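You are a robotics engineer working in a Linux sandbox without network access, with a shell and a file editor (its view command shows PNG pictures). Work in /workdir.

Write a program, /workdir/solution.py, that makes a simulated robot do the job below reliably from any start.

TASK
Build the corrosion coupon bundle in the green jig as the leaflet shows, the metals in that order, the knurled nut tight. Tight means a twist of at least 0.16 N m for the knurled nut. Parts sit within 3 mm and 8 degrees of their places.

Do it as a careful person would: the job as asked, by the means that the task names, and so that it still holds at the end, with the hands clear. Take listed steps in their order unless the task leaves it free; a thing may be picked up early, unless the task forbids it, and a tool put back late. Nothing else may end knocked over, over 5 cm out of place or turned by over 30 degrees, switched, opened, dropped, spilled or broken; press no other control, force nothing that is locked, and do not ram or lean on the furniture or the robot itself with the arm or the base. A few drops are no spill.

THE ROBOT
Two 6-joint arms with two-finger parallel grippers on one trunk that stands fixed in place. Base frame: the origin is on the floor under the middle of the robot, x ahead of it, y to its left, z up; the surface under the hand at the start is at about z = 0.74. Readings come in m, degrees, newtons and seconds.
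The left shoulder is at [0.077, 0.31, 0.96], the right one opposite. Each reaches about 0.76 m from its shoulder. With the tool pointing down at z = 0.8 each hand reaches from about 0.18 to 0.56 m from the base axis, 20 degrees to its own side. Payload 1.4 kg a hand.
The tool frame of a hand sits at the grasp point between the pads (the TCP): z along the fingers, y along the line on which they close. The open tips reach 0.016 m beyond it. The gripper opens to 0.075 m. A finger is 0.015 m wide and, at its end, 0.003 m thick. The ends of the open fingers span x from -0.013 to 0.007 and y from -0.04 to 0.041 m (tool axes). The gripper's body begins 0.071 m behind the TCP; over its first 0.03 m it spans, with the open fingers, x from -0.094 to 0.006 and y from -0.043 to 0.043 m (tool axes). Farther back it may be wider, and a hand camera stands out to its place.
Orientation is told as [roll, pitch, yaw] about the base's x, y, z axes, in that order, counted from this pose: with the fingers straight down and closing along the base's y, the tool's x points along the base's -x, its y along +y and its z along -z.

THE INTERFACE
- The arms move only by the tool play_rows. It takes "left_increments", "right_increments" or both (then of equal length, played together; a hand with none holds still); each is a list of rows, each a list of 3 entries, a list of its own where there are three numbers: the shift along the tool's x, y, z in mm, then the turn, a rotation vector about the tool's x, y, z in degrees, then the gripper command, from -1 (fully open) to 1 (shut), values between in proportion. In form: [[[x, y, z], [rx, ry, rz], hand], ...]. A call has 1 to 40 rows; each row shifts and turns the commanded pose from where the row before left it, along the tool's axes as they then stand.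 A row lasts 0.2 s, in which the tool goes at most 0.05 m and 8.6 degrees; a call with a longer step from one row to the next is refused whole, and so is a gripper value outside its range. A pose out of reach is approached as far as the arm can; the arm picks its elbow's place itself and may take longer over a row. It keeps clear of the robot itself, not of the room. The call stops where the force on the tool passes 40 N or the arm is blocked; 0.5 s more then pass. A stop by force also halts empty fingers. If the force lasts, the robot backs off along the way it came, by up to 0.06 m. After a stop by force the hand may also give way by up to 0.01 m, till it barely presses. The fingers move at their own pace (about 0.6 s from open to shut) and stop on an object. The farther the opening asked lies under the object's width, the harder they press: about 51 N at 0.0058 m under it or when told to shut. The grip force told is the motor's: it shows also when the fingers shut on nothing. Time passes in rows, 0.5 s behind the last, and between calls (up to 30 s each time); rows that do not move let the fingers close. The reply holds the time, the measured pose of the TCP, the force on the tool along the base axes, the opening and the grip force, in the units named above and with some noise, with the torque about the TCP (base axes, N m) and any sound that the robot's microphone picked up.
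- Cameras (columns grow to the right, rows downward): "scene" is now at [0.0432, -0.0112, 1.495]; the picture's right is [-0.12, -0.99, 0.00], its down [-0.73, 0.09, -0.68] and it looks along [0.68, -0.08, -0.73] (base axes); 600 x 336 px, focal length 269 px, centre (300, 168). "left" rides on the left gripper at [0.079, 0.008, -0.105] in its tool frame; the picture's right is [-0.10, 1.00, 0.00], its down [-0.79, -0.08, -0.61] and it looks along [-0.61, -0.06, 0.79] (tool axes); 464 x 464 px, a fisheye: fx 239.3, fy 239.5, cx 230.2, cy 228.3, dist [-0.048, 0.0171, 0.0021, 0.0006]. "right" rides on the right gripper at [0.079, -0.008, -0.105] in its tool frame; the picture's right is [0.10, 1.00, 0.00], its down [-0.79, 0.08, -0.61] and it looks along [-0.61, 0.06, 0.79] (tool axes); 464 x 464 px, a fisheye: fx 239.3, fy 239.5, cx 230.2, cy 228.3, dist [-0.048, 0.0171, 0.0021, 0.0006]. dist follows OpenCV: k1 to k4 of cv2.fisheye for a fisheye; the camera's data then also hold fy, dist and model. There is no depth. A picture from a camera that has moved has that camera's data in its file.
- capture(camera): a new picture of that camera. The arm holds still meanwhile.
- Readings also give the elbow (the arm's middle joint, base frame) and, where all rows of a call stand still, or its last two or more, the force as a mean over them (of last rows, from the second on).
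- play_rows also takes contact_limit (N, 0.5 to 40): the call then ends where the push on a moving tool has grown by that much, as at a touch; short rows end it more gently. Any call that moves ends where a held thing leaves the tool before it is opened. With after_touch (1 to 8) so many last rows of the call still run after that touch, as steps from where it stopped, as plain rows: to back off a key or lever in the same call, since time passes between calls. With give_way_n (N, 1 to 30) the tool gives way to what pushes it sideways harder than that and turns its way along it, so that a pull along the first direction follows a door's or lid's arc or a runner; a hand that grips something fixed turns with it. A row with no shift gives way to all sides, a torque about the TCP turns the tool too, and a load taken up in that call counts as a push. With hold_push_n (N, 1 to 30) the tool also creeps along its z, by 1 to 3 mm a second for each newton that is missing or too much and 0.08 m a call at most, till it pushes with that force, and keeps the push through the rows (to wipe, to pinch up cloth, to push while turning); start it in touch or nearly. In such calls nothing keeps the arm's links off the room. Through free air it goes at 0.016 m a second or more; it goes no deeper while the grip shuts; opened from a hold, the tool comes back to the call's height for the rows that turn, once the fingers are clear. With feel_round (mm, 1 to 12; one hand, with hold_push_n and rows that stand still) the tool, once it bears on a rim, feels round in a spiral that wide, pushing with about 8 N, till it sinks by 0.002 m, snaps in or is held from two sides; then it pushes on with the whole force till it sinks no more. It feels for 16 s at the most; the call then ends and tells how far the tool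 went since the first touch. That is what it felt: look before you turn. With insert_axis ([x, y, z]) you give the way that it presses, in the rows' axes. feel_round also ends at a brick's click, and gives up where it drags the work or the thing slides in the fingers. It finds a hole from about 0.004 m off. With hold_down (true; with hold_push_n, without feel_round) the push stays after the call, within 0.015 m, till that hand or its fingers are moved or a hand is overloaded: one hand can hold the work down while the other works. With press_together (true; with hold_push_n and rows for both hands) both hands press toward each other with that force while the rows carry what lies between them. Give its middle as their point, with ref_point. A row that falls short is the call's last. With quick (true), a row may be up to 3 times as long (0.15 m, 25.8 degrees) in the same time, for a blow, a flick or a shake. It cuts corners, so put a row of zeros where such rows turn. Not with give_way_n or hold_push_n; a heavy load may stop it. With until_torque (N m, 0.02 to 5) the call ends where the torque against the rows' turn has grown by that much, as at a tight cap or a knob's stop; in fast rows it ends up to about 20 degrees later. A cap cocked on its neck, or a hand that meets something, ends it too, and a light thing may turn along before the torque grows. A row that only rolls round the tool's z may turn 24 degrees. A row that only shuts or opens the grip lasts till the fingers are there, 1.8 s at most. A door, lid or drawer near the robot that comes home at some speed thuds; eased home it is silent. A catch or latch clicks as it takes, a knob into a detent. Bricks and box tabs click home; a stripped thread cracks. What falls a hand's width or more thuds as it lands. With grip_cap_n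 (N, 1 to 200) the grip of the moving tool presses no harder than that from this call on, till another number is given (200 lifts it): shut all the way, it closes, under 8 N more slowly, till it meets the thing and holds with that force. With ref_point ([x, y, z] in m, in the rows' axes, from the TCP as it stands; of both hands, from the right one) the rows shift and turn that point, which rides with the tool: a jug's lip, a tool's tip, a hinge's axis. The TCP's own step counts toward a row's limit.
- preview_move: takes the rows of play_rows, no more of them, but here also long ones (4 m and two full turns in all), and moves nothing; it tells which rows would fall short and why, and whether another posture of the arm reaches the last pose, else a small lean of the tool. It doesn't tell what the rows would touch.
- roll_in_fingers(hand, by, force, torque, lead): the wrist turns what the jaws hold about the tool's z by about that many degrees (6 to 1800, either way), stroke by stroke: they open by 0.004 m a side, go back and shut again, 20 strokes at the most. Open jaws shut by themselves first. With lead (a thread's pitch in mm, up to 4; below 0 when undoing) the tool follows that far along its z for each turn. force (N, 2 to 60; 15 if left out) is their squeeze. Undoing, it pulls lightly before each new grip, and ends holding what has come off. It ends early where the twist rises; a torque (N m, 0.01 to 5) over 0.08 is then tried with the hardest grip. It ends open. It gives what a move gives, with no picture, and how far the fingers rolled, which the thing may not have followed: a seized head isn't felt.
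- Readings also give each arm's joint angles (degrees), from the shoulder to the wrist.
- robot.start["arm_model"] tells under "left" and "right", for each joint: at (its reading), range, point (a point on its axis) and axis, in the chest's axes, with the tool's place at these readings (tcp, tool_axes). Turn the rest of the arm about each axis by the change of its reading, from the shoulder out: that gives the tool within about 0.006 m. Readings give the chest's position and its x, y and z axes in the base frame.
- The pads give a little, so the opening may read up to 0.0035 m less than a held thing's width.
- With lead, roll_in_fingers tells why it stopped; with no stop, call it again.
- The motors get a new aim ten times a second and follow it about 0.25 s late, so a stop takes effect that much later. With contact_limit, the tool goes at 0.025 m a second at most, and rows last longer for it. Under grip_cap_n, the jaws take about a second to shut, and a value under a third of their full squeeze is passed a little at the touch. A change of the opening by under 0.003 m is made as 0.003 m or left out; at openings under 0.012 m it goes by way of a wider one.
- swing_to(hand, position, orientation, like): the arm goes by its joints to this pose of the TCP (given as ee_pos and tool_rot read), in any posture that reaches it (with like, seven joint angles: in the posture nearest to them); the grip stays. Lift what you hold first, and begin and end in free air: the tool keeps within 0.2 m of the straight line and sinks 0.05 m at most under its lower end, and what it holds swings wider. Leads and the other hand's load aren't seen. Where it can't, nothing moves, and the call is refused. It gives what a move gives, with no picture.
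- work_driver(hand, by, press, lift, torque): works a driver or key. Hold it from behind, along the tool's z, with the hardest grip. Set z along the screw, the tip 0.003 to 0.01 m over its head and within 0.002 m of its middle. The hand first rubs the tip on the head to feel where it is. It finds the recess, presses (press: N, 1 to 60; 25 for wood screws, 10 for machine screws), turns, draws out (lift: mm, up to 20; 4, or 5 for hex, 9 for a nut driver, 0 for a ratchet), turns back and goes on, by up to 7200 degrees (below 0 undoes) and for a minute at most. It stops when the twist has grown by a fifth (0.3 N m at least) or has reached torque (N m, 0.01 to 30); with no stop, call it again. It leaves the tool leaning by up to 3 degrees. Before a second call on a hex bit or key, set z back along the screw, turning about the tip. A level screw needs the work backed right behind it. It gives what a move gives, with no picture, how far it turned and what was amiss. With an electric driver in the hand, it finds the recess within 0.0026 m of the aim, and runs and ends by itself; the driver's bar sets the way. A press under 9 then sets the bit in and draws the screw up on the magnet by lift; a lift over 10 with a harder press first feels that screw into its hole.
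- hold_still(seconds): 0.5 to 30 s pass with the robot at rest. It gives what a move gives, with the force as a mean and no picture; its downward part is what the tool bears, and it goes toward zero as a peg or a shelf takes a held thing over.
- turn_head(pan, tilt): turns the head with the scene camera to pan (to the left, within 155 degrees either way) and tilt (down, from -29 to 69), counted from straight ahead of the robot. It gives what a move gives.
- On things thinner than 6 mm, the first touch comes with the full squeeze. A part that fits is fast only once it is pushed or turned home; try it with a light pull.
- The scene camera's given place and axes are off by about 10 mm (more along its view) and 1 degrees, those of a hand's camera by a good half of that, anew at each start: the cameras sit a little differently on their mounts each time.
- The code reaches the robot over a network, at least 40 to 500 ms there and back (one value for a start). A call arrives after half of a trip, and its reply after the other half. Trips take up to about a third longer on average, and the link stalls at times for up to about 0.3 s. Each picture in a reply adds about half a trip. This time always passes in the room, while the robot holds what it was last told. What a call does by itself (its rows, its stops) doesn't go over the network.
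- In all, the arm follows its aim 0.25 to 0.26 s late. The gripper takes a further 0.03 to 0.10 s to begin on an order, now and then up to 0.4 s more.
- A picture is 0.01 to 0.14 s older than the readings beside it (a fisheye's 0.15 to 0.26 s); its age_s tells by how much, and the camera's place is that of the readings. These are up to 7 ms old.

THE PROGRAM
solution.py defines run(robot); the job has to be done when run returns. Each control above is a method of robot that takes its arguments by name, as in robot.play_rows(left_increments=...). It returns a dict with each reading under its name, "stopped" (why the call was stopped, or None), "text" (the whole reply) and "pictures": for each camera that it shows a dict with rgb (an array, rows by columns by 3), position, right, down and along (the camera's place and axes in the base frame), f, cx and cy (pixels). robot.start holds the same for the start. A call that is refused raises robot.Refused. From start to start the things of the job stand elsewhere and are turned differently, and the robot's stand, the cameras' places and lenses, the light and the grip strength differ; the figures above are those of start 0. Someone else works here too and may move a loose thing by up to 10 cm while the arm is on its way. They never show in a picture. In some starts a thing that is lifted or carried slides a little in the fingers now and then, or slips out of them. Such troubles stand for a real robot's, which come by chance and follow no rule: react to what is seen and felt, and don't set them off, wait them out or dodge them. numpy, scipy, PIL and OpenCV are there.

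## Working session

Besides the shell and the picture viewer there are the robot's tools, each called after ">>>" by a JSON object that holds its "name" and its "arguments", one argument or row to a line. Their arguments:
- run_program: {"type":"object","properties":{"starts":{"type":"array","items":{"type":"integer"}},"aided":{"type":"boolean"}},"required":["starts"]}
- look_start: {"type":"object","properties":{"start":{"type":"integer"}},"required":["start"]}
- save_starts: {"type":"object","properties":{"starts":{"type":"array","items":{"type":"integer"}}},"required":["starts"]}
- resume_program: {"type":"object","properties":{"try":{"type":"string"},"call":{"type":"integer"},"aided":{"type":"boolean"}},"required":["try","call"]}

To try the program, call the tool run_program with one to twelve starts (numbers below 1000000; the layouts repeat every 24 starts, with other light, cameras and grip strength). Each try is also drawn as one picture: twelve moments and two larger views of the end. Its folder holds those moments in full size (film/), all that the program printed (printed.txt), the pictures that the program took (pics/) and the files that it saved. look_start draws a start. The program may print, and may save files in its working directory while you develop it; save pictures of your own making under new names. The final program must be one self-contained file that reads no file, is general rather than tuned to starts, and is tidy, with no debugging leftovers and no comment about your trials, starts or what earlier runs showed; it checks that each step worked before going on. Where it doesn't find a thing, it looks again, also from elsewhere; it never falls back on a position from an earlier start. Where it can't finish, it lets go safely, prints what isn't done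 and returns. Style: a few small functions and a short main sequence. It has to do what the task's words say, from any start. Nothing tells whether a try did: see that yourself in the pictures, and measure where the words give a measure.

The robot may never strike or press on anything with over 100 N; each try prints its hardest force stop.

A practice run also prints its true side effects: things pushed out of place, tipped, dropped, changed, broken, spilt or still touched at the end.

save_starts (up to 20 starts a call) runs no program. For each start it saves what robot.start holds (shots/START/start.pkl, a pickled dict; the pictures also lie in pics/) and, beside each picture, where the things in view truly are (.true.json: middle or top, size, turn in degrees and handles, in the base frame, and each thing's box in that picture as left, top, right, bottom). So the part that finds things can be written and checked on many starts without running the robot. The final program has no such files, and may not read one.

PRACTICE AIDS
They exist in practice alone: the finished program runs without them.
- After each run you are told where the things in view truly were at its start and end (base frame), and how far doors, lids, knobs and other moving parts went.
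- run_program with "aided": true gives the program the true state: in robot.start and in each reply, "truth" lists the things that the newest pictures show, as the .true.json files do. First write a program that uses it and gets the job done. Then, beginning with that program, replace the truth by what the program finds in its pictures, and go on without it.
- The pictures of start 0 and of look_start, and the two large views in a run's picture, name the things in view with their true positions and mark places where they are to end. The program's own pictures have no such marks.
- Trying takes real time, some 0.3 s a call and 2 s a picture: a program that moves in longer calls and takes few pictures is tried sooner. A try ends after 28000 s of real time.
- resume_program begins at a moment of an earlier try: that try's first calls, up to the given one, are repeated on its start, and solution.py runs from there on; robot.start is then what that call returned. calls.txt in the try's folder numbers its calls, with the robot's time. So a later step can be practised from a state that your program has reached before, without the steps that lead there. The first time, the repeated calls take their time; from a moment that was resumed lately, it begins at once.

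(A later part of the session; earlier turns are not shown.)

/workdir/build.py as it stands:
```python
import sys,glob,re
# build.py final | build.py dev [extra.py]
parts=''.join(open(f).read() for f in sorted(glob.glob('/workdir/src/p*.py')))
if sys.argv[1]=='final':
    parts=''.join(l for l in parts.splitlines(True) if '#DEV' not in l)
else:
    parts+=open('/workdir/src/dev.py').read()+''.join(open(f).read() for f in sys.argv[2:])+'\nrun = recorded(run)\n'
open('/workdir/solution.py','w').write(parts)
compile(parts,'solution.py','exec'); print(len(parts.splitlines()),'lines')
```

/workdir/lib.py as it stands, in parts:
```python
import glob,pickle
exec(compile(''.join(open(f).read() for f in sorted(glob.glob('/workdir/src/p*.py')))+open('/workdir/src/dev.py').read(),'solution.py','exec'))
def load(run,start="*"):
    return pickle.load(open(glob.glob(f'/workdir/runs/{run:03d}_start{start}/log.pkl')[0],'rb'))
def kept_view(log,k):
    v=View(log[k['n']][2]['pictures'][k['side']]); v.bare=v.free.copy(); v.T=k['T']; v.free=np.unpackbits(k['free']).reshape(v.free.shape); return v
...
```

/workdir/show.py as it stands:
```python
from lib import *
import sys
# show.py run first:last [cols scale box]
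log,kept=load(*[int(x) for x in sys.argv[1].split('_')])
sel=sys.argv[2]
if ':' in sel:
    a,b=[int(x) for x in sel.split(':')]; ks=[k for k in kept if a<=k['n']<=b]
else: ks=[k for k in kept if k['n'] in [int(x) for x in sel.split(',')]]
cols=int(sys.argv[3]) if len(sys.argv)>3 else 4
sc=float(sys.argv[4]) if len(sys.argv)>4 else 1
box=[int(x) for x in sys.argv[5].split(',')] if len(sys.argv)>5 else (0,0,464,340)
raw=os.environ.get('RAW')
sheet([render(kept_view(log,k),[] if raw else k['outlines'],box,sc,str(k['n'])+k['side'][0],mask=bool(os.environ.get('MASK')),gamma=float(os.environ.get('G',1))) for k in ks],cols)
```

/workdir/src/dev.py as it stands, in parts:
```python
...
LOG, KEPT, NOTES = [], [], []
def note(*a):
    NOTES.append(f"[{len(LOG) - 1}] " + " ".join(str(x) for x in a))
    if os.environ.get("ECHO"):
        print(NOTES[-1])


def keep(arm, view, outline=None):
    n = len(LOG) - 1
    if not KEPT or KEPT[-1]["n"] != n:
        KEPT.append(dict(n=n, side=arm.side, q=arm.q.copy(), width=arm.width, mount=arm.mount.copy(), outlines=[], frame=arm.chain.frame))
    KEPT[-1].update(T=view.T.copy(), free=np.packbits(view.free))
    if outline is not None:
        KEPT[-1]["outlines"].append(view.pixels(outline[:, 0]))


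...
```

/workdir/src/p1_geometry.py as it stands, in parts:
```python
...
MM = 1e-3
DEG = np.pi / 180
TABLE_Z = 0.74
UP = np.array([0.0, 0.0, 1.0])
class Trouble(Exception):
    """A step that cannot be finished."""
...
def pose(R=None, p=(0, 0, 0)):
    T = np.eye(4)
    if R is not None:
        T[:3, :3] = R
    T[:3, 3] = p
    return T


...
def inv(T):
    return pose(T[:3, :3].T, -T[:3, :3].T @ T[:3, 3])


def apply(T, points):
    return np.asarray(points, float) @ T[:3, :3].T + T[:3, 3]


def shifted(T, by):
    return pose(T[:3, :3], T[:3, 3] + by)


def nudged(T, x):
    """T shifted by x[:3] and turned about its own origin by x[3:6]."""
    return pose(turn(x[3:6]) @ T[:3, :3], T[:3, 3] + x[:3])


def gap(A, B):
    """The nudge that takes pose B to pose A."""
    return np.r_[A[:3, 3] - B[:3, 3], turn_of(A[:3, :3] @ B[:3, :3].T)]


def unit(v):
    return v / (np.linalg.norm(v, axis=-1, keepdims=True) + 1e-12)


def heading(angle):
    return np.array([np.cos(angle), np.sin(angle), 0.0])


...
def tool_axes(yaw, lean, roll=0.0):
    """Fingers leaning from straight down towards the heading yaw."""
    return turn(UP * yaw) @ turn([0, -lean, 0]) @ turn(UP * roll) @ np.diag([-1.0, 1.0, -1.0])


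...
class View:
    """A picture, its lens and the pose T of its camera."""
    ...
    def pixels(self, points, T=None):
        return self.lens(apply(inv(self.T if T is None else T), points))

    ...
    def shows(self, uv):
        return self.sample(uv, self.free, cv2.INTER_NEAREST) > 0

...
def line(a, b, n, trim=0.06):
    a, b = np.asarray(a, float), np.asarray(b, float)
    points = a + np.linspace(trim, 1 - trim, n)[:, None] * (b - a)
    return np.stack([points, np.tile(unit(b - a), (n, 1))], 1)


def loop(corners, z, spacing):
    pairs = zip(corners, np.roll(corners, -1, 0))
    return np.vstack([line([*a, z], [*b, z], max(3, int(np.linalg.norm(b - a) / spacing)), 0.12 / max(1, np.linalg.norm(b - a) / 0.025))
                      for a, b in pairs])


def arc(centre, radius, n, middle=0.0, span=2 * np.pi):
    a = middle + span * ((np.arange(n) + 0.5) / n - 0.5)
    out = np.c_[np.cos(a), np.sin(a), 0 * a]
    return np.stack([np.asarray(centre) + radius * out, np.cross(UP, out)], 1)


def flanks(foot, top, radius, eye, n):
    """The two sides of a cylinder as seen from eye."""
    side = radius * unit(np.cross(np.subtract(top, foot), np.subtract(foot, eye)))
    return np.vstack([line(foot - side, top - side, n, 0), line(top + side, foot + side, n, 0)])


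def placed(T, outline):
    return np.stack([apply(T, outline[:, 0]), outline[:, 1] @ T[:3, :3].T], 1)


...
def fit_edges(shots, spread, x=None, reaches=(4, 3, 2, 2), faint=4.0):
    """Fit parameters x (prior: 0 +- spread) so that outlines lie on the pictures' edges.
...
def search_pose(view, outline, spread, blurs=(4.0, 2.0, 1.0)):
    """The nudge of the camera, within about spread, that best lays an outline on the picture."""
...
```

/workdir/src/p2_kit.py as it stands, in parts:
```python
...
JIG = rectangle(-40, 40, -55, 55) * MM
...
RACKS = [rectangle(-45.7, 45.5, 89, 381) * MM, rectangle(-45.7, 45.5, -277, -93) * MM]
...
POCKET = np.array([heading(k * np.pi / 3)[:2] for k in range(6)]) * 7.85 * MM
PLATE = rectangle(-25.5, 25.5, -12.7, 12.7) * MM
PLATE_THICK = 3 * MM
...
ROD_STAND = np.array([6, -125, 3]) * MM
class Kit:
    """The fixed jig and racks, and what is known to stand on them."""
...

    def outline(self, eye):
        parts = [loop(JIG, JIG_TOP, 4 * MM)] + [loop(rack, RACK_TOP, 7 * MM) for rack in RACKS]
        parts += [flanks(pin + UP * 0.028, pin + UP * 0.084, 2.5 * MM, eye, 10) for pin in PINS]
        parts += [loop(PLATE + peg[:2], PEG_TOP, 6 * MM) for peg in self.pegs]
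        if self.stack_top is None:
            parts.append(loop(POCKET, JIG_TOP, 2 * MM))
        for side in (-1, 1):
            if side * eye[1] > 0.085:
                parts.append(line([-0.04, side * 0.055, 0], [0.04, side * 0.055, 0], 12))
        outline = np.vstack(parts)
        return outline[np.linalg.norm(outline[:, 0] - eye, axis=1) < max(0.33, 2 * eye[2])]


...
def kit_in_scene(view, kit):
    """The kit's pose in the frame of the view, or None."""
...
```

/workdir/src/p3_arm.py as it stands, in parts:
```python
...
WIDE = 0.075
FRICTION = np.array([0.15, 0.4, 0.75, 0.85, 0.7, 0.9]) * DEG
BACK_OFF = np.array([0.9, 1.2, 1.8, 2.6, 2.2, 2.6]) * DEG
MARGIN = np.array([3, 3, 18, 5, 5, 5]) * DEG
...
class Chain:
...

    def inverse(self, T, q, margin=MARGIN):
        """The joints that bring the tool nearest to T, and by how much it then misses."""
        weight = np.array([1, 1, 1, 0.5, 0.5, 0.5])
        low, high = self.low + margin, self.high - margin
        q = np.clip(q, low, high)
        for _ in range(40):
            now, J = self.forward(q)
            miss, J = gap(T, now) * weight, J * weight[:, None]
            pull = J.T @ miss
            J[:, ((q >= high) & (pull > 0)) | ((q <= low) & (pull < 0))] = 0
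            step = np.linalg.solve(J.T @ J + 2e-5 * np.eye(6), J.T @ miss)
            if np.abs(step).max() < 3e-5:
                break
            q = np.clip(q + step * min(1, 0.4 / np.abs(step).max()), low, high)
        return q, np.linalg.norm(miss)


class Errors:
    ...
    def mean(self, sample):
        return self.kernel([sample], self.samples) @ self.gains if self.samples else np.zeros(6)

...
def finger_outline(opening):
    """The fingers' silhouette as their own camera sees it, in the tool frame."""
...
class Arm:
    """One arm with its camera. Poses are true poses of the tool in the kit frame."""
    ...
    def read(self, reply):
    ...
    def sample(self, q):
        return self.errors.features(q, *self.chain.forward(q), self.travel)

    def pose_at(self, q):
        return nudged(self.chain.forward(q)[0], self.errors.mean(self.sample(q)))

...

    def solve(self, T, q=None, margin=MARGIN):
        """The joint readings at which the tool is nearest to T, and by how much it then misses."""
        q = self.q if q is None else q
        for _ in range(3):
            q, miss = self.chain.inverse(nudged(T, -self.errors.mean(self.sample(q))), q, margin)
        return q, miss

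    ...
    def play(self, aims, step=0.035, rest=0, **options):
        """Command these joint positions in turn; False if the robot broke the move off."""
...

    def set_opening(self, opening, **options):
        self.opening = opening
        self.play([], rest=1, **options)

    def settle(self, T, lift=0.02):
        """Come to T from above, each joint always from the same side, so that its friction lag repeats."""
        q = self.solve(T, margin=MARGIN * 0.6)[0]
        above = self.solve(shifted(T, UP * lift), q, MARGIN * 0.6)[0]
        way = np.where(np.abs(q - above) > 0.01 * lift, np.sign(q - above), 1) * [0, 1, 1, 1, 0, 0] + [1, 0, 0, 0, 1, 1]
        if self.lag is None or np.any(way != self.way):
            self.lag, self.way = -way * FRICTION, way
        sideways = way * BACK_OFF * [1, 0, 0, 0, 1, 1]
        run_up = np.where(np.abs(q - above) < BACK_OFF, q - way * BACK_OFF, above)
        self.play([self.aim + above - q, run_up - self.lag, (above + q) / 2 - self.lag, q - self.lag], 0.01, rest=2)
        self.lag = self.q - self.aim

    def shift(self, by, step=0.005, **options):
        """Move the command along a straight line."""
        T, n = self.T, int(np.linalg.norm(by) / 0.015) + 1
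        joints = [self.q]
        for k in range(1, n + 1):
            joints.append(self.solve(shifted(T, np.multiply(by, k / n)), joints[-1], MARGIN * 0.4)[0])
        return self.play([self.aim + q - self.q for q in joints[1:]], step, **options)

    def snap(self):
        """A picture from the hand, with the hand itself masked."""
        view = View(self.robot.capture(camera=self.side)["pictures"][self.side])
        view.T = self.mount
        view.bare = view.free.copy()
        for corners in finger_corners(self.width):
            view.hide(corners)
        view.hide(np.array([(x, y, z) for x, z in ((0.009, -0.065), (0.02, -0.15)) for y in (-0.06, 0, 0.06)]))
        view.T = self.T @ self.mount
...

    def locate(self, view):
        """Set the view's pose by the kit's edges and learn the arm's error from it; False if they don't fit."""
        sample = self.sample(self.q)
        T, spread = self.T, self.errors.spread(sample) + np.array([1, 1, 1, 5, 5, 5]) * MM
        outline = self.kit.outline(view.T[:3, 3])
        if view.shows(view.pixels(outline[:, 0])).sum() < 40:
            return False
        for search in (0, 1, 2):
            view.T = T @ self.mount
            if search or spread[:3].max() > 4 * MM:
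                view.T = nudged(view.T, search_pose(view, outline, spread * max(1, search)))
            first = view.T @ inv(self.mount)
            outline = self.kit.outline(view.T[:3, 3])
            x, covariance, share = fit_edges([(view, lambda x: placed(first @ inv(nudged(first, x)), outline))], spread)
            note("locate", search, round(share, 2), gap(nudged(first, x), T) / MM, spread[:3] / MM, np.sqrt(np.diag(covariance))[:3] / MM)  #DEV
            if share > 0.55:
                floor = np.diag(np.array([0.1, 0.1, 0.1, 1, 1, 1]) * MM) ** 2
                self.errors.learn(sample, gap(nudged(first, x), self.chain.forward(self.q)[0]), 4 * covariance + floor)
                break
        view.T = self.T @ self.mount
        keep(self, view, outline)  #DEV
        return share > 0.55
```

View /workdir/v/a.png

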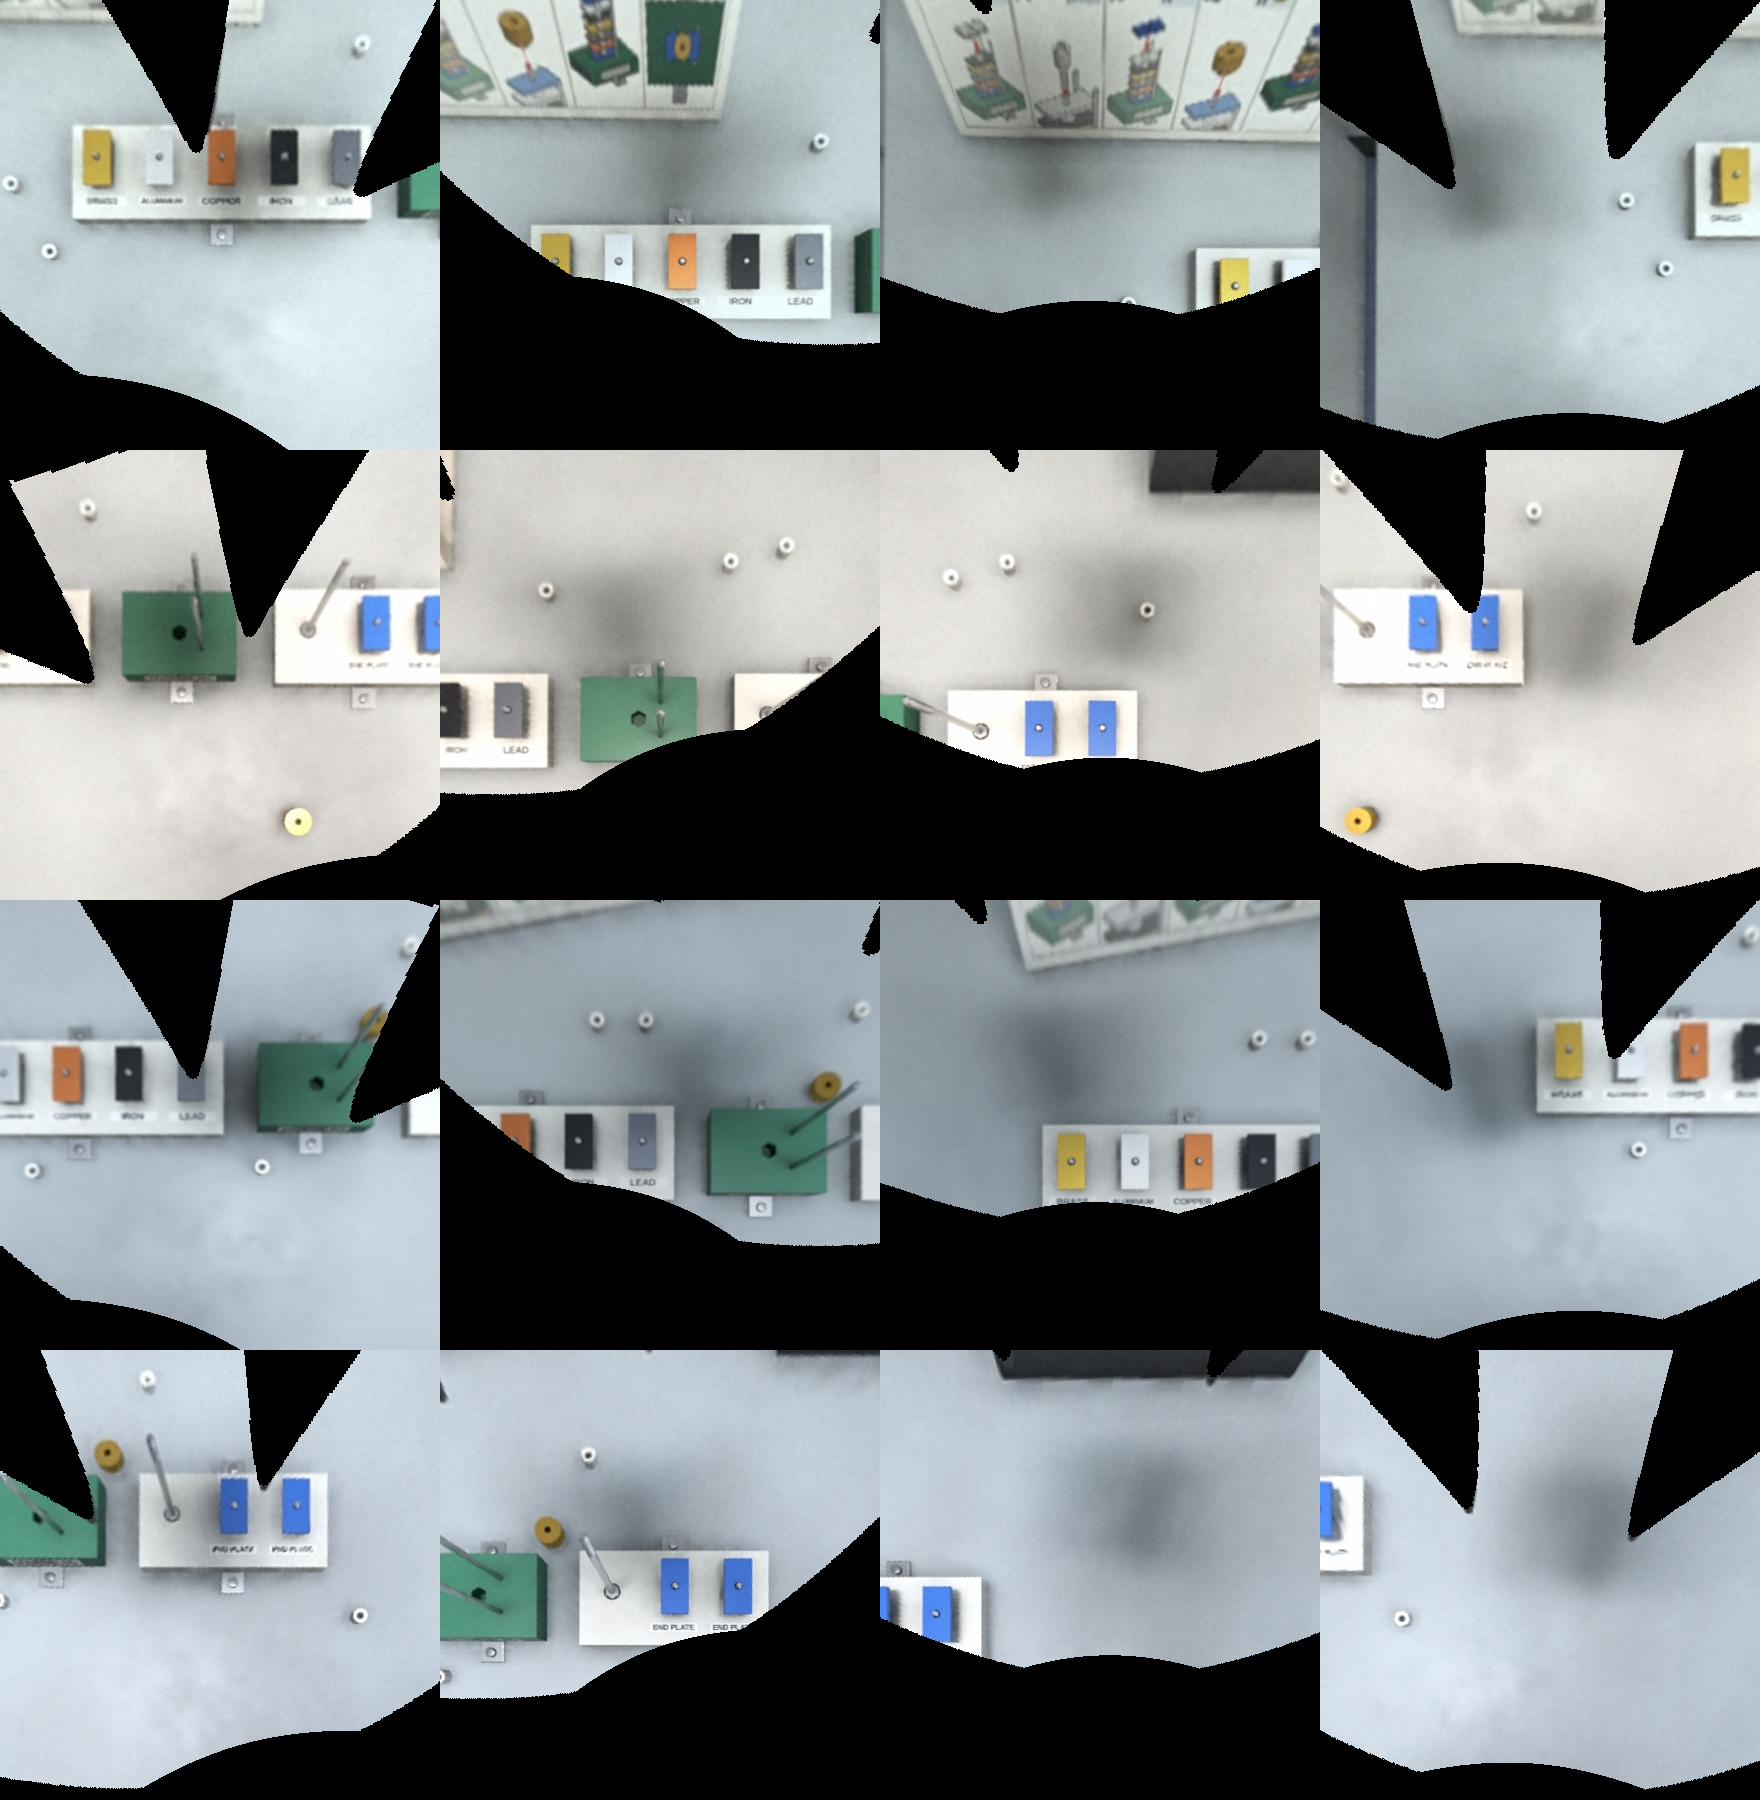

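```bash
cd /workdir; cat > src/p4_parts.py <<'EOF'


# ---------------------------------------------------------------- the parts
# A part's frame has its origin in the middle of its underside and z along its hole.

def prism_outline(corners, bottom, top, eye, spacing):
    edges = [loop(corners, top, spacing)]
    for a, b in zip(corners, np.roll(corners, -1, 0)):
        if unit(np.array([b[1] - a[1], a[0] - b[0]])) @ (eye[:2] - a) > 0.3 * np.linalg.norm(eye):
            edges.append(line([*a, bottom], [*b, bottom], int(np.linalg.norm(b - a) / spacing) + 1, 0.15))
    return np.vstack(edges)


class Ring:
    def __init__(self, name, diameter, hole, height):
        self.name, self.span, self.hole, self.height = name, diameter * MM, hole * MM, height * MM

    def outline(self, eye):
        top, radius, front = UP * self.height, self.span / 2, np.arctan2(eye[1], eye[0])
        return np.vstack([arc(top, radius, 32), arc(top, self.hole / 2, 16), arc(0 * top, radius, 12, front, 2.6)])

    def hull(self):
        return np.vstack([arc(UP * z, self.span / 2, 16)[:, 0] for z in (0, self.height)])


class Plate:
    span, height = 51 * MM, PLATE_THICK

    def __init__(self, name):
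        self.name = name

    def outline(self, eye):
        return np.vstack([prism_outline(PLATE, 0, self.height, eye, 2 * MM), arc(UP * self.height, 3.3 * MM, 14)])

    def hull(self):
        return np.vstack([loop(PLATE, z, 4 * MM)[:, 0] for z in (0, self.height)] + [np.c_[PLATE, np.zeros(4)]])


class Rod:
    name, span, height, head = "tie rod", 6 * MM, 94 * MM, 4 * MM
    HEX = POCKET * 7.5 / 7.85

    def outline(self, eye):
        head = prism_outline(self.HEX, 0, self.head, eye, 1.5 * MM)
        behind = unit(head[:, 0, :2]) @ unit(eye[:2]) < -0.88
        return np.vstack([head[~behind], flanks(UP * 0.012, UP * 0.088, self.span / 2, eye, 20)])

    def hull(self):
        return np.vstack([np.c_[self.HEX, np.zeros(6)], np.outer(np.linspace(0, self.height, 20), UP)])


SPACER, NUT, ROD = Ring("spacer", 14, 6.6, 8), Ring("knurled nut", 26, 6, 13), Rod()


def fit_part(view, part, T, spread, reaches=(5, 3, 2, 2)):
    """Refine a part's pose T within spread (along and about its own axes); also tells how well it fits."""
    outline = part.outline(apply(inv(T), view.T[:3, 3]))
    x, _, share = fit_edges([(view, lambda x: placed(T @ nudged(np.eye(4), x), outline))], spread, reaches=reaches, faint=2.5)
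    T = T @ nudged(np.eye(4), x)
    note("fit", part.name, round(share, 2), x / MM)  #DEV
    keep(None, view, placed(T, outline))  #DEV
    return T, share


def flattened(view, centre, half, z):
    """The picture laid on the level z, one pixel to the millimetre: colours, where they are known, and the places."""
    steps = np.arange(-half, half + MM / 2, MM)
    places = np.stack(np.broadcast_arrays(centre[0] + steps[:, None], centre[1] + steps, z), -1)
    uv = view.pixels(places)
    return np.log(view.sample(uv) + 10), view.shows(uv), places


def around(image, radius, n=12):
    """The image as seen radius pixels away in each of n directions."""
    moves = [np.float32([[1, 0, x], [0, 1, y]]) for x, y, _ in arc([0, 0, 0], radius, n)[:, 0]]
    return np.array([cv2.warpAffine(image, move, image.shape[::-1], borderMode=cv2.BORDER_REPLICATE) for move in moves])


def bare_table(colours, known):
    """The wide plain areas of a flattened picture."""
    smooth = cv2.GaussianBlur(colours, (0, 0), 1.0)
    slope = np.hypot(*(np.abs(cv2.Sobel(smooth, cv2.CV_32F, k, 1 - k)).max(2) for k in (0, 1))) / 8
    plain = cv2.erode(((slope < 0.018) & known).astype(np.uint8), np.ones((5, 5)))
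    _, labels, stats, _ = cv2.connectedComponentsWithStats(plain, connectivity=4)
    room = cv2.distanceTransform(plain, cv2.DIST_L2, 3)
    return np.isin(labels, [k for k in np.unique(labels[room > 22]) if stats[k, 4] > 3000])


def rings_in(view, ring, kit, centre=None, half=0.28):
    """Places on the table where a spacer or the nut seems to stand, with their scores."""
    ahead = view.T[:3, 3] + 0.1 * view.T[:3, 2]
    colours, known, places = flattened(view, ahead if centre is None else centre, half, ring.height)
    light = cv2.GaussianBlur(colours.mean(2), (0, 0), 0.8)
    radius = ring.span / 2 / MM
    rim = around(light, (radius + 3.3) / 2)
    hole = np.sort(rim, 0)[1] - light
    if ring is NUT:
        yellow = cv2.GaussianBlur(colours[..., :2].mean(2) - colours[..., 2], (0, 0), 1.5)
        score = np.minimum(2 * hole, 2 * (around(yellow, radius - 4).min(0) - np.sort(around(yellow, radius + 10), 0)[-3]))
    else:
        score = np.minimum(hole, 4 * (rim.mean(0) - np.median(around(light, radius + 3), 0)))
    table = around(bare_table(colours, known).astype(np.float32), radius + 16, 16).mean(0)
    seen = around(known.astype(np.float32), radius).min(0) > 0.5
    score[~seen | (table < 0.2)] = 0
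    peaks = (score == cv2.dilate(score, np.ones((13, 13)))) & (score > 0.12)
    spots = [(place * [1, 1, 0], value) for place, value in zip(places[peaks], score[peaks])]
    return [(place, value) for place, value in spots if not kit.covers(place)]
EOF
python - <<'EOF'
s=open('/workdir/src/p2_kit.py').read()
s=s.replace("""    def outline(self, eye):
        parts = [loop(JIG""","""    def covers(self, place):
        \"\"\"Whether this place of the table lies under the jig, a rack or one of their screw tabs.\"\"\"
        for corners in [JIG] + RACKS:
            x, y = np.abs(place[:2] - corners.mean(0)) - np.ptp(corners, axis=0) / 2
            if max(x, y) < 2 * MM or (x < 20 * MM and abs(place[1] - corners[:, 1].mean()) < 10 * MM):
                return True
        return False

    def outline(self, eye):
        parts = [loop(JIG""")
open('/workdir/src/p2_kit.py','w').write(s)
s=open('/workdir/src/dev.py').read()
s=s.replace("""    n = len(LOG) - 1
    if not KEPT""","""    n = len(LOG) - 1
    if arm is None:
        if KEPT: KEPT[-1]["outlines"].append(view.pixels(outline[:, 0]))
        return
    if not KEPT""")
open('/workdir/src/dev.py','w').write(s)
EOF
cat > t7.py <<'EOF'
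from lib import *
kit=Kit()
for run,st in [(7,0)]+[(8,s) for s in (1,4,9,13,18,19)]:
    log,kept=load(run,st)
    t=time.time()
    for ring in (SPACER,NUT):
        found=[]
        for k in [k for k in kept if k['outlines']][:10 if run==7 else 8]:
            v=kept_view(log,k)
            for p,s in rings_in(v,ring,kit):
                T,share=fit_part(v,ring,pose(None,p),np.array([2,2,.5,1,1,1])*MM,(2,2))
                for f in found:
                    if np.linalg.norm(f[0]-p)<0.012: f[1].append(f'{s:.2f}/{share:.2f}');break
                else: found.append((p,[f'{s:.2f}/{share:.2f}']))
        for p,l in found: print(st,ring.name[:3],(p[:2]/MM).round(),' '.join(l))
    print(round(time.time()-t,1))
EOF
python t7.py
```

```text
0 spa [-95.  47.] 0.96/1.00 0.83/1.00 1.07/1.00 0.86/0.98 0.15/0.43 0.14/0.28 1.15/0.92 1.13/1.00
0 spa [ 51. 222.] 0.13/0.40
0 spa [126.  -8.] 0.31/0.90 0.68/1.00 0.70/1.00
0 spa [170. 209.] 0.63/1.00 0.51/1.00
0 spa [ -85. -227.] 1.18/0.98 1.30/0.95 0.97/0.88 1.24/0.90
0 spa [ -60. -330.] 1.13/1.00 1.24/1.00 0.85/1.00 0.92/0.75
0 spa [-336.  -28.] 0.14/0.33
0 spa [47. 19.] 0.13/0.42
0 spa [  94. -409.] 1.26/0.98
0 knu [ 85. -87.] 1.54/0.78 1.45/0.82 0.99/0.85
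0 knu [ 77. -98.] 0.15/0.32
3.3
1 spa [-93.  11.] 0.42/0.90 0.24/0.88 0.60/1.00
1 spa [-77. -86.] 0.22/1.00 0.50/1.00 0.54/0.83 0.63/0.83
1 spa [ 88. 331.] 0.32/1.00 0.72/0.97
1 spa [127.   8.] 0.26/1.00 0.51/0.90 0.46/0.88
1 spa [129. -73.] 0.19/0.92 0.55/0.85 0.75/0.90
1 spa [  17. -469.] 0.98/1.00 0.90/0.97
1 knu [-107. -283.] 1.48/0.82 1.24/0.83
2.6
4 spa [-80. 280.] 0.53/0.98 0.63/0.93
4 spa [-76.  51.] 0.67/0.80 0.68/1.00 0.73/1.00
4 spa [135. 117.] 0.51/0.93 0.34/1.00 0.36/0.93
4 spa [135. 166.] 0.62/1.00 0.52/1.00
4 spa [145. -99.] 0.16/0.95 0.29/1.00 0.95/1.00
4 spa [ -92. -312.] 0.89/1.00 0.65/0.98
4 knu [ 63. -52.] 0.14/0.27 1.39/0.73 1.38/0.75 1.56/0.75
2.4
9 spa [-75. 407.] 0.89/0.98 0.53/0.98
9 spa [ -8. 446.] 0.58/1.00 0.70/0.98
9 spa [132.  94.] 0.25/0.92 0.66/0.92 0.35/0.97 0.81/1.00
9 spa [ 128. -287.] 0.15/0.80 1.14/0.98 0.43/0.88
9 spa [161. -91.] 0.59/1.00 0.47/1.00 0.22/0.92
9 spa [ 177. -147.] 0.42/0.95 0.46/0.97
9 knu [-184. -118.] 0.22/0.35 1.46/0.95
2.4
13 spa [-189.  290.] 0.75/0.80
13 spa [-84. 368.] 0.69/0.83 0.77/0.95
13 spa [-61. -57.] 0.28/0.90 0.80/0.80 0.55/1.00
13 spa [ 86. 386.] 0.29/0.98 0.57/0.98 0.81/0.95
13 spa [81. 46.] 0.38/1.00 0.45/0.98 0.99/1.00
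13 spa [  0. -66.] 0.16/0.37
13 knu [ 273. -233.] 0.76/0.72 1.08/0.77
13 knu [ 256. -233.] 0.15/0.27
2.3
18 spa [-94. 273.] 0.81/0.85 0.95/0.93
18 spa [-48.  59.] 0.77/1.00 0.73/0.92
18 spa [123.  98.] 0.44/0.97 0.87/0.97 0.34/0.90 0.40/1.00
18 spa [175. 410.] 0.13/0.32
18 spa [184. 373.] 0.15/0.30
18 spa [-131.  -99.] 0.74/0.80 0.73/0.98
18 spa [ 151. -225.] 0.13/0.87 0.29/1.00 0.55/0.95
18 spa [202.  58.] 0.22/0.97
18 knu [-144. -191.] 1.44/0.88 1.43/0.95
2.3
19 spa [-132.  371.] 0.85/0.80 0.88/1.00
19 spa [-100.   46.] 0.68/1.00 0.80/0.83
19 spa [-36.  68.] 0.70/0.93 1.08/0.95
19 spa [135. 110.] 0.26/0.95 0.35/1.00 0.17/0.95 0.50/0.93
19 spa [112. -33.] 0.73/1.00 0.59/1.00
19 spa [ 116. -390.] 0.58/1.00
19 knu [ 111. -115.] 0.14/0.32 0.15/0.37
19 knu [ 124. -122.] 1.12/0.78 1.36/0.93 1.44/0.78
2.3
```

```bash
cd /workdir; python - <<'EOF'
s=open('src/p3_arm.py').read()
old=s[s.index("    def set_opening"):s.index("    def shift(")]
new='''    def set_opening(self, opening, **options):
        self.opening = opening
        self.play([], rest=1, **options)

    def move(self, T, height=CRUISE):
        """Travel to T in free air, with the tool at this height on the way."""
        here, goal = self.T, self.solve(T, self.home)[0]
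        raised = [self.solve(shifted(A, UP * s * max(0, height - A[2, 3])), q, turning=0.05)[0]
                  for A, q in ((here, self.q), (T, goal)) for s in (0.5, 1)]
        way = [raised[0]]
        for q in np.linspace(raised[1], raised[3], 5):
            A = self.pose_at(q)
            way.append(q if A[2, 3] > height - 0.005 else self.solve(shifted(A, UP * (height - A[2, 3])), q, turning=0.05)[0])
        way = [q for q in way + [raised[2]] if np.abs(q - self.q).max() > DEG]
        if not self.play(way + [goal], rest=2):
            raise Trouble(f"the {self.side} arm was stopped on its way")
        self.aim = self.q + np.clip(self.aim - self.q, -1.6 * FRICTION, 1.6 * FRICTION)
        self.lag = None

    def settle(self, T, lift=0.015):
        """Come to T from above, each joint always from the same side, so that its friction lag repeats."""
        q = self.solve(T, margin=MARGIN / 2)[0]
        up = self.solve(shifted(T, UP * lift), q, MARGIN / 2, 0.1)[0] - q
        first = self.lag is None
        if first:
            self.lag = np.where(BACK_OFF > 0, -1, np.clip(up / (2 * DEG), -1, 1)) * FRICTION
        aim = q - self.lag
        self.play([self.aim + up * (self.T[2, 3] < T[2, 3] + lift / 2), aim + up - BACK_OFF, aim + up - BACK_OFF / 2]
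                  + list(np.linspace(aim + up, aim, 6)), 0.012, rest=2)
        self.lag += (self.q - self.aim - self.lag) * (0.9 if first else 0.5)

'''
s=s.replace(old,new)
s=s.replace("BACK_OFF = np.array([0.9, 1.2, 1.8, 2.6, 2.2, 2.6]) * DEG","BACK_OFF = np.array([0.9, 0, 0, 0, 1.6, 2.0]) * DEG")
s=s.replace("FRICTION = np.array([0.15, 0.4, 0.75, 0.85, 0.7, 0.9]) * DEG","CRUISE = 0.15\nFRICTION = np.array([0.15, 0.4, 0.6, 0.65, 0.55, 0.6]) * DEG")
s=s.replace("def inverse(self, T, q, margin=MARGIN):","def inverse(self, T, q, margin=MARGIN, turning=0.5):").replace("weight = np.array([1, 1, 1, 0.5, 0.5, 0.5])","weight = np.repeat([1, turning], 3)")
s=s.replace("def solve(self, T, q=None, margin=MARGIN):","def solve(self, T, q=None, margin=MARGIN, turning=0.5):").replace("self.sample(q))), q, margin)","self.sample(q))), q, margin, turning)")
s=s.replace("joints[-1], MARGIN * 0.4)[0])","joints[-1], MARGIN / 2)[0])")
s=s.replace('''    def locate(self, view):''','''    def look(self):
        view = self.snap()
        self.locate(view)
        return view

    def calibrate(self):
        """Find how the camera sits on the hand from pictures of the fingers at two openings."""
        shots = []
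        for opening in (0.02, WIDE):
            self.opening = opening
            self.play([], rest=6)
            view = self.snap()
            view.T, view.free = self.mount, view.bare
            shots.append((view, finger_outline(self.width)))
        spread = np.array([4, 4, 4, 7, 7, 7]) * MM
        x = search_pose(view, shots[-1][1], spread)
        x, _, share = fit_edges([(view, lambda x, edges=edges: placed(self.mount @ inv(nudged(self.mount, x)), edges))
                                 for view, edges in shots], spread, x)
        note("mount", round(share, 2), x / MM)  #DEV
        if share > 0.7:
            self.mount = nudged(self.mount, x)
        return share > 0.7

    def locate(self, view):''')
open('src/p3_arm.py','w').write(s)
EOF
cat > e3.py <<'EOF'

TIP = np.array([6.5, 0, 14.6]) * MM
def grasp(p, yaw, lean, rise, back):
    R = tool_axes(yaw, lean)
    return pose(R, p + UP * rise - heading(yaw) * back - R @ TIP)

def setup(robot):
    kit = Kit()
    arms = [Arm(robot, s, kit) for s in ("left", "right")]
    view = View(robot.start["pictures"]["scene"]); view.T[2, 3] -= TABLE_Z
    K = kit_in_scene(view, kit)
    for a in arms:
        a.chain.frame = inv(K) @ a.chain.frame
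        a.play([a.home])
    a = arms[1]
    def at(x, y, z, yaw, lean):
        return a.chain.frame @ pose(tool_axes(a.sign * yaw * DEG, lean * DEG), [x, a.sign * y, TABLE_Z + z])
    a.play([a.solve(at(0.26, 0.30, 0.13, 20, 0))[0]])
    a.calibrate()
    for spot in [(0.43, 0.11, 0.17, -15, 0), (0.55, 0.36, 0.17, 5, 25)]:
        a.move(at(*spot)); a.look()
    return kit, arms

def force(a): return np.array(a.reply[a.side + "_contact_force"])

def run(robot):
    kit, (L, a) = setup(robot)
    yaw, lean = 15 * DEG, 15 * DEG
    P = pose(None, ROD_STAND)
    T = grasp(ROD_STAND, yaw, lean, 0.074, 0.004)
    a.opening = 0.03
    a.move(shifted(T, UP * 0.04)); v = a.look()
    P, share = fit_part(v, ROD, P, np.array([1, 1, .3, 10, 10, 100]) * MM)
    for k in range(2):
        a.settle(T); v = a.look(); note("err", gap(a.T, T) / MM)
    P, share = fit_part(v, ROD, P, np.array([1, 1, .3, 10, 10, 100]) * MM)
    a.set_opening(0); note("width", a.width / MM, a.reply["right_grasp_force"], force(a))
    v = a.look(); P, share = fit_part(v, ROD, P, np.array([1, 1, .3, 10, 10, 100]) * MM)
    grip = inv(a.T) @ P; note("grip", grip[:3, 3] / MM)
    a.shift(UP * 0.04, rest=2); v = a.look(); note("width", a.width / MM, force(a))
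    P, share = fit_part(v, ROD, a.T @ grip, np.array([2, 2, .3, 20, 20, 100]) * MM); grip = inv(a.T) @ P
    goal = pose(None, [0, 0, 0.024])
    a.move(shifted(goal @ inv(grip), UP * 0.02), 0.2); v = a.look()
    P, share = fit_part(v, ROD, a.T @ grip, np.array([2, 2, .3, 20, 20, 100]) * MM); grip = inv(a.T) @ P
    for k in range(5):
        a.settle(goal @ inv(grip)); v = a.look()
        P, share = fit_part(v, ROD, a.T @ grip, np.array([1, 1, .3, 10, 10, 50]) * MM); grip = inv(a.T) @ P
        note("ERR", gap(P, goal) / MM, force(a))
        if np.linalg.norm(P[:2, 3]) < 0.4 * MM: break
    for k in range(4):
        a.shift(-UP * 0.004, 0.002, rest=2); v = a.look()
        P, share = fit_part(v, ROD, a.T @ grip, np.array([1, 1, .3, 10, 10, 50]) * MM)
        note("down", gap(P, np.eye(4)) / MM, force(a))
    a.set_opening(0.02); a.look()
    a.shift(UP * 0.04, rest=2); v = a.look()
    P, share = fit_part(v, ROD, pose(None, [0, 0, 0.014]), np.array([1, 1, 3, 10, 10, 50]) * MM); note("end", gap(P, np.eye(4)) / MM)
EOF
python build.py dev e3.py
```

```text
840 lines
```

>>> {"name": "run_program", "arguments": {
  "starts": [9]
}}

```text
start 9: the program ran to its end; ended at 64 s after 45 calls; force stops 0; side effects: none; picture: runs/010_start9/film.png
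truly, at the start (base frame, m): tie rod middle [0.511, -0.225, 0.79], turned -90.0 degrees; end plate middle [0.511, -0.285, 0.766], turned 0.0 degrees; copper coupon middle [0.511, 0.135, 0.766], turned 0.0 degrees; lead coupon middle [0.511, 0.019, 0.766], turned 0.0 degrees; brass coupon middle [0.511, 0.251, 0.766], turned 0.0 degrees; spacer middle [0.429, 0.307, 0.744], turned 153.0 degrees; iron coupon middle [0.511, 0.077, 0.766], turned 0.0 degrees; aluminium coupon middle [0.511, 0.193, 0.766], turned 0.0 degrees; end plate middle [0.511, -0.343, 0.766], turned 0.0 degrees; knurled nut middle [0.324, -0.216, 0.746], turned 101.0 degrees
truly, at the end (base frame, m): tie rod middle [0.573, -0.078, 0.756], turned 177.0 degrees; end plate middle [0.511, -0.285, 0.766], turned 0.0 degrees; spacer middle [0.667, -0.191, 0.744], turned 158.0 degrees; copper coupon middle [0.511, 0.135, 0.766], turned 0.0 degrees; spacer middle [0.683, -0.247, 0.744], turned -32.0 degrees; lead coupon middle [0.511, 0.019, 0.766], turned 0.0 degrees; spacer middle [0.634, -0.388, 0.744], turned -177.0 degrees; brass coupon middle [0.511, 0.251, 0.766], turned 0.0 degrees; spacer middle [0.429, 0.307, 0.744], turned 153.0 degrees; iron coupon middle [0.511, 0.077, 0.766], turned 0.0 degrees; aluminium coupon middle [0.511, 0.193, 0.766], turned 0.0 degrees; spacer middle [0.497, 0.345, 0.744], turned 108.0 degrees; end plate middle [0.511, -0.343, 0.766], turned 0.0 degrees; knurled nut middle [0.324, -0.216, 0.746], turned 101.0 degrees
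calls 46 real s 57 cpu 3
```

```bash
cd /workdir; cat runs/010_start9/notes.txt
```

```text
[7] mount 1.0 [ 2.6 -0.  -0.1  0.1  5.8  0.9]
[9] locate 0 0.81 [ -8.2 -22.1  -1.  -31.1  60.9  35.2] [21.9 23.7 19.1] [0.4 0.1 0.3]
[11] locate 0 0.92 [-0.2 -1.4  0.5  4.9  4.5  3.8] [7.9 6.8 6.2] [0.5 0.2 0.3]
[13] locate 0 0.87 [ 0.2  0.1  0.3 -3.2 -2.1  0.7] [2.8 3.  2.9] [0.2 0.1 0.1]
[13] fit tie rod 0.71 [ 2.1  0.2  0.1 -5.3 -0.6 48. ]
[15] locate 0 0.89 [ 0.5 -1.5  0.3  3.3 -0.3  0. ] [2.1 2.2 2.2] [0.1 0.1 0.1]
[15] err [-0.6 -1.5 -1.8 -2.   1.4 -2.4]
[17] locate 0 0.91 [ 0.1 -0.3  0.   1.7 -1.   1.4] [1.2 1.2 1.2] [0.1 0.1 0.1]
[17] err [-1.3 -0.5  0.5  2.4 -0.1  0.7]
[17] fit tie rod 0.8 [ 2.6  1.5  0.2  6.1  4.5 13.7]
[18] width 4.8 49.6 [-5.6 -1.2  0.3]
[19] locate 0 0.91 [ 0.  -0.1 -0.1  0.8  0.4  0.9] [1.2 1.2 1.2] [0.1 0.1 0.1]
[19] fit tie rod 0.83 [  0.4  -0.1   0.   -4.8  -1.7 -43.9]
[19] grip [15.7  0.3 88. ]
[21] locate 0 0.86 [-0.7  0.2 -1.5 -0.4  3.7  0.7] [1.6 1.7 1.8] [0.2 0.1 0.1]
[21] width 4.8 [ 0.5  0.  -2.3]
[21] fit tie rod 0.66 [ 0.4  0.2  0.   1.3 -3.1 -9.9]
[23] locate 0 0.82 [-1.1 -0.1  1.  -1.8  1.2  1.3] [2.7 2.9 3. ] [0.3 0.1 0.1]
[23] fit tie rod 0.69 [ -0.2  -0.3   0.    1.   -5.6 -27. ]
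[25] locate 0 0.78 [ 0.2 -1.  -0.3  0.2 -4.7 -2.6] [1.6 1.6 1.6] [0.2 0.1 0.1]
[25] fit tie rod 0.66 [-0.  -0.   0.   5.7  1.3  2.9]
[25] ERR [-1.  -1.4 -1.6  3.8 -0.5 -3.5] [-0.2 -0.7  1.6]
[27] locate 0 0.8 [-0.3 -0.1 -0.2  0.6 -2.5 -1.3] [1.4 1.3 1.4] [0.2 0.1 0.1]
[27] fit tie rod 0.69 [  0.1   0.1   0.   -2.9  -2.1 -15. ]
[27] ERR [  0.3  -0.4   0.3  -2.6  -1.7 -14.9] [-0.4  0.   1.8]
[29] locate 0 0.79 [-0.3  0.  -0.   0.7 -3.7 -1.1] [1.3 1.3 1.3] [0.2 0.1 0.1]
[29] fit tie rod 0.68 [-0.1 -0.   0.   2.5  0.1  4.4]
[29] ERR [ 0.2 -0.7 -0.1 -1.7  2.9  4.1] [ 0.3 -0.2  1.1]
[31] locate 0 0.74 [ 0.3  0.4  0.3 -0.3  1.1 -0.4] [1.2 1.2 1.2] [0.2 0.1 0.1]
[31] fit tie rod 0.66 [-0.1  0.   0.   3.3  0.7 -0.9]
[31] ERR [-0.6 -0.3 -1.3  2.8  5.3  0.1] [ 0.1 -0.7  1.2]
[33] locate 0 0.77 [ 0.1 -0.1 -0.5 -0.4  1.9 -0.6] [1.3 1.2 1.3] [0.2 0.1 0.1]
[33] fit tie rod 0.64 [ 0.   0.   0.   1.7 -0.2 -4.1]
[33] ERR [-0.7 -1.4 -1.4 -1.  -1.  -4. ] [1.6 1.3 0.5]
[35] locate 0 0.76 [ 0.2 -0.2  0.3 -0.5 -1.   0.9] [1.2 1.2 1.2] [0.2 0.1 0.1]
[35] fit tie rod 0.66 [-0.   0.   0.  -1.7 -1.3  3.7]
[35] down [ 0.6 -0.6 20.2 -0.8 -4.3 -1.6] [-5.7 -4.   2.3]
[37] locate 0 0.78 [ 0.3  0.1  0.9 -0.4  0.5  0.7] [1.2 1.2 1.2] [0.2 0.1 0.1]
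[37] fit tie rod 0.63 [-0.1 -0.   0.  -3.3 -1.5 14.3]
[37] down [ 0.7 -0.7 19.7 -2.6 -3.5  9.2] [-0.6 -1.   7.5]
[39] locate 0 0.77 [ 0.1  0.6  1.3 -0.  -1.4  1.4] [1.2 1.2 1.3] [0.2 0.1 0.1]
[39] fit tie rod 0.48 [-0.6 -0.2 -0.1 -9.6 -3.3  6.9]
[39] down [  2.   -0.6  19.6  -6.3 -14.1   0.9] [ 1.   0.2 14.4]
[41] locate 0 0.81 [-0.4 -0.2  0.8 -1.5 -7.  -2.1] [1.3 1.4 1.4] [0.2 0.1 0.1]
[41] fit tie rod 0.58 [-0.7  0.2 -0.  -5.  -2.2 -4.5]
[41] down [  9.8   2.7  19.2   6.2 -38.5 -10.7] [ 0.  -0.3 15. ]
[43] locate 0 0.82 [-0.8 -0.6 -2.6 -1.4  4.4 -2.6] [1.3 1.3 1.3] [0.2 0.1 0.1]
[45] locate 0 0.83 [-0.4  0.  -1.3 -0.7  1.5  1.7] [1.6 1.7 1.8] [0.3 0.1 0.1]
[45] fit tie rod 0.51 [ 0.   0.1  1.8 -8.8 -3.4 -2. ]
[45] end [ 0.   0.1 15.8 -8.8 -3.4 -2. ]
```

```bash
cd /workdir; python show.py 10 13,17,19,21,23,27,35,39,41 3 3.2 140,90,320,250
```

```text
(no output)
```

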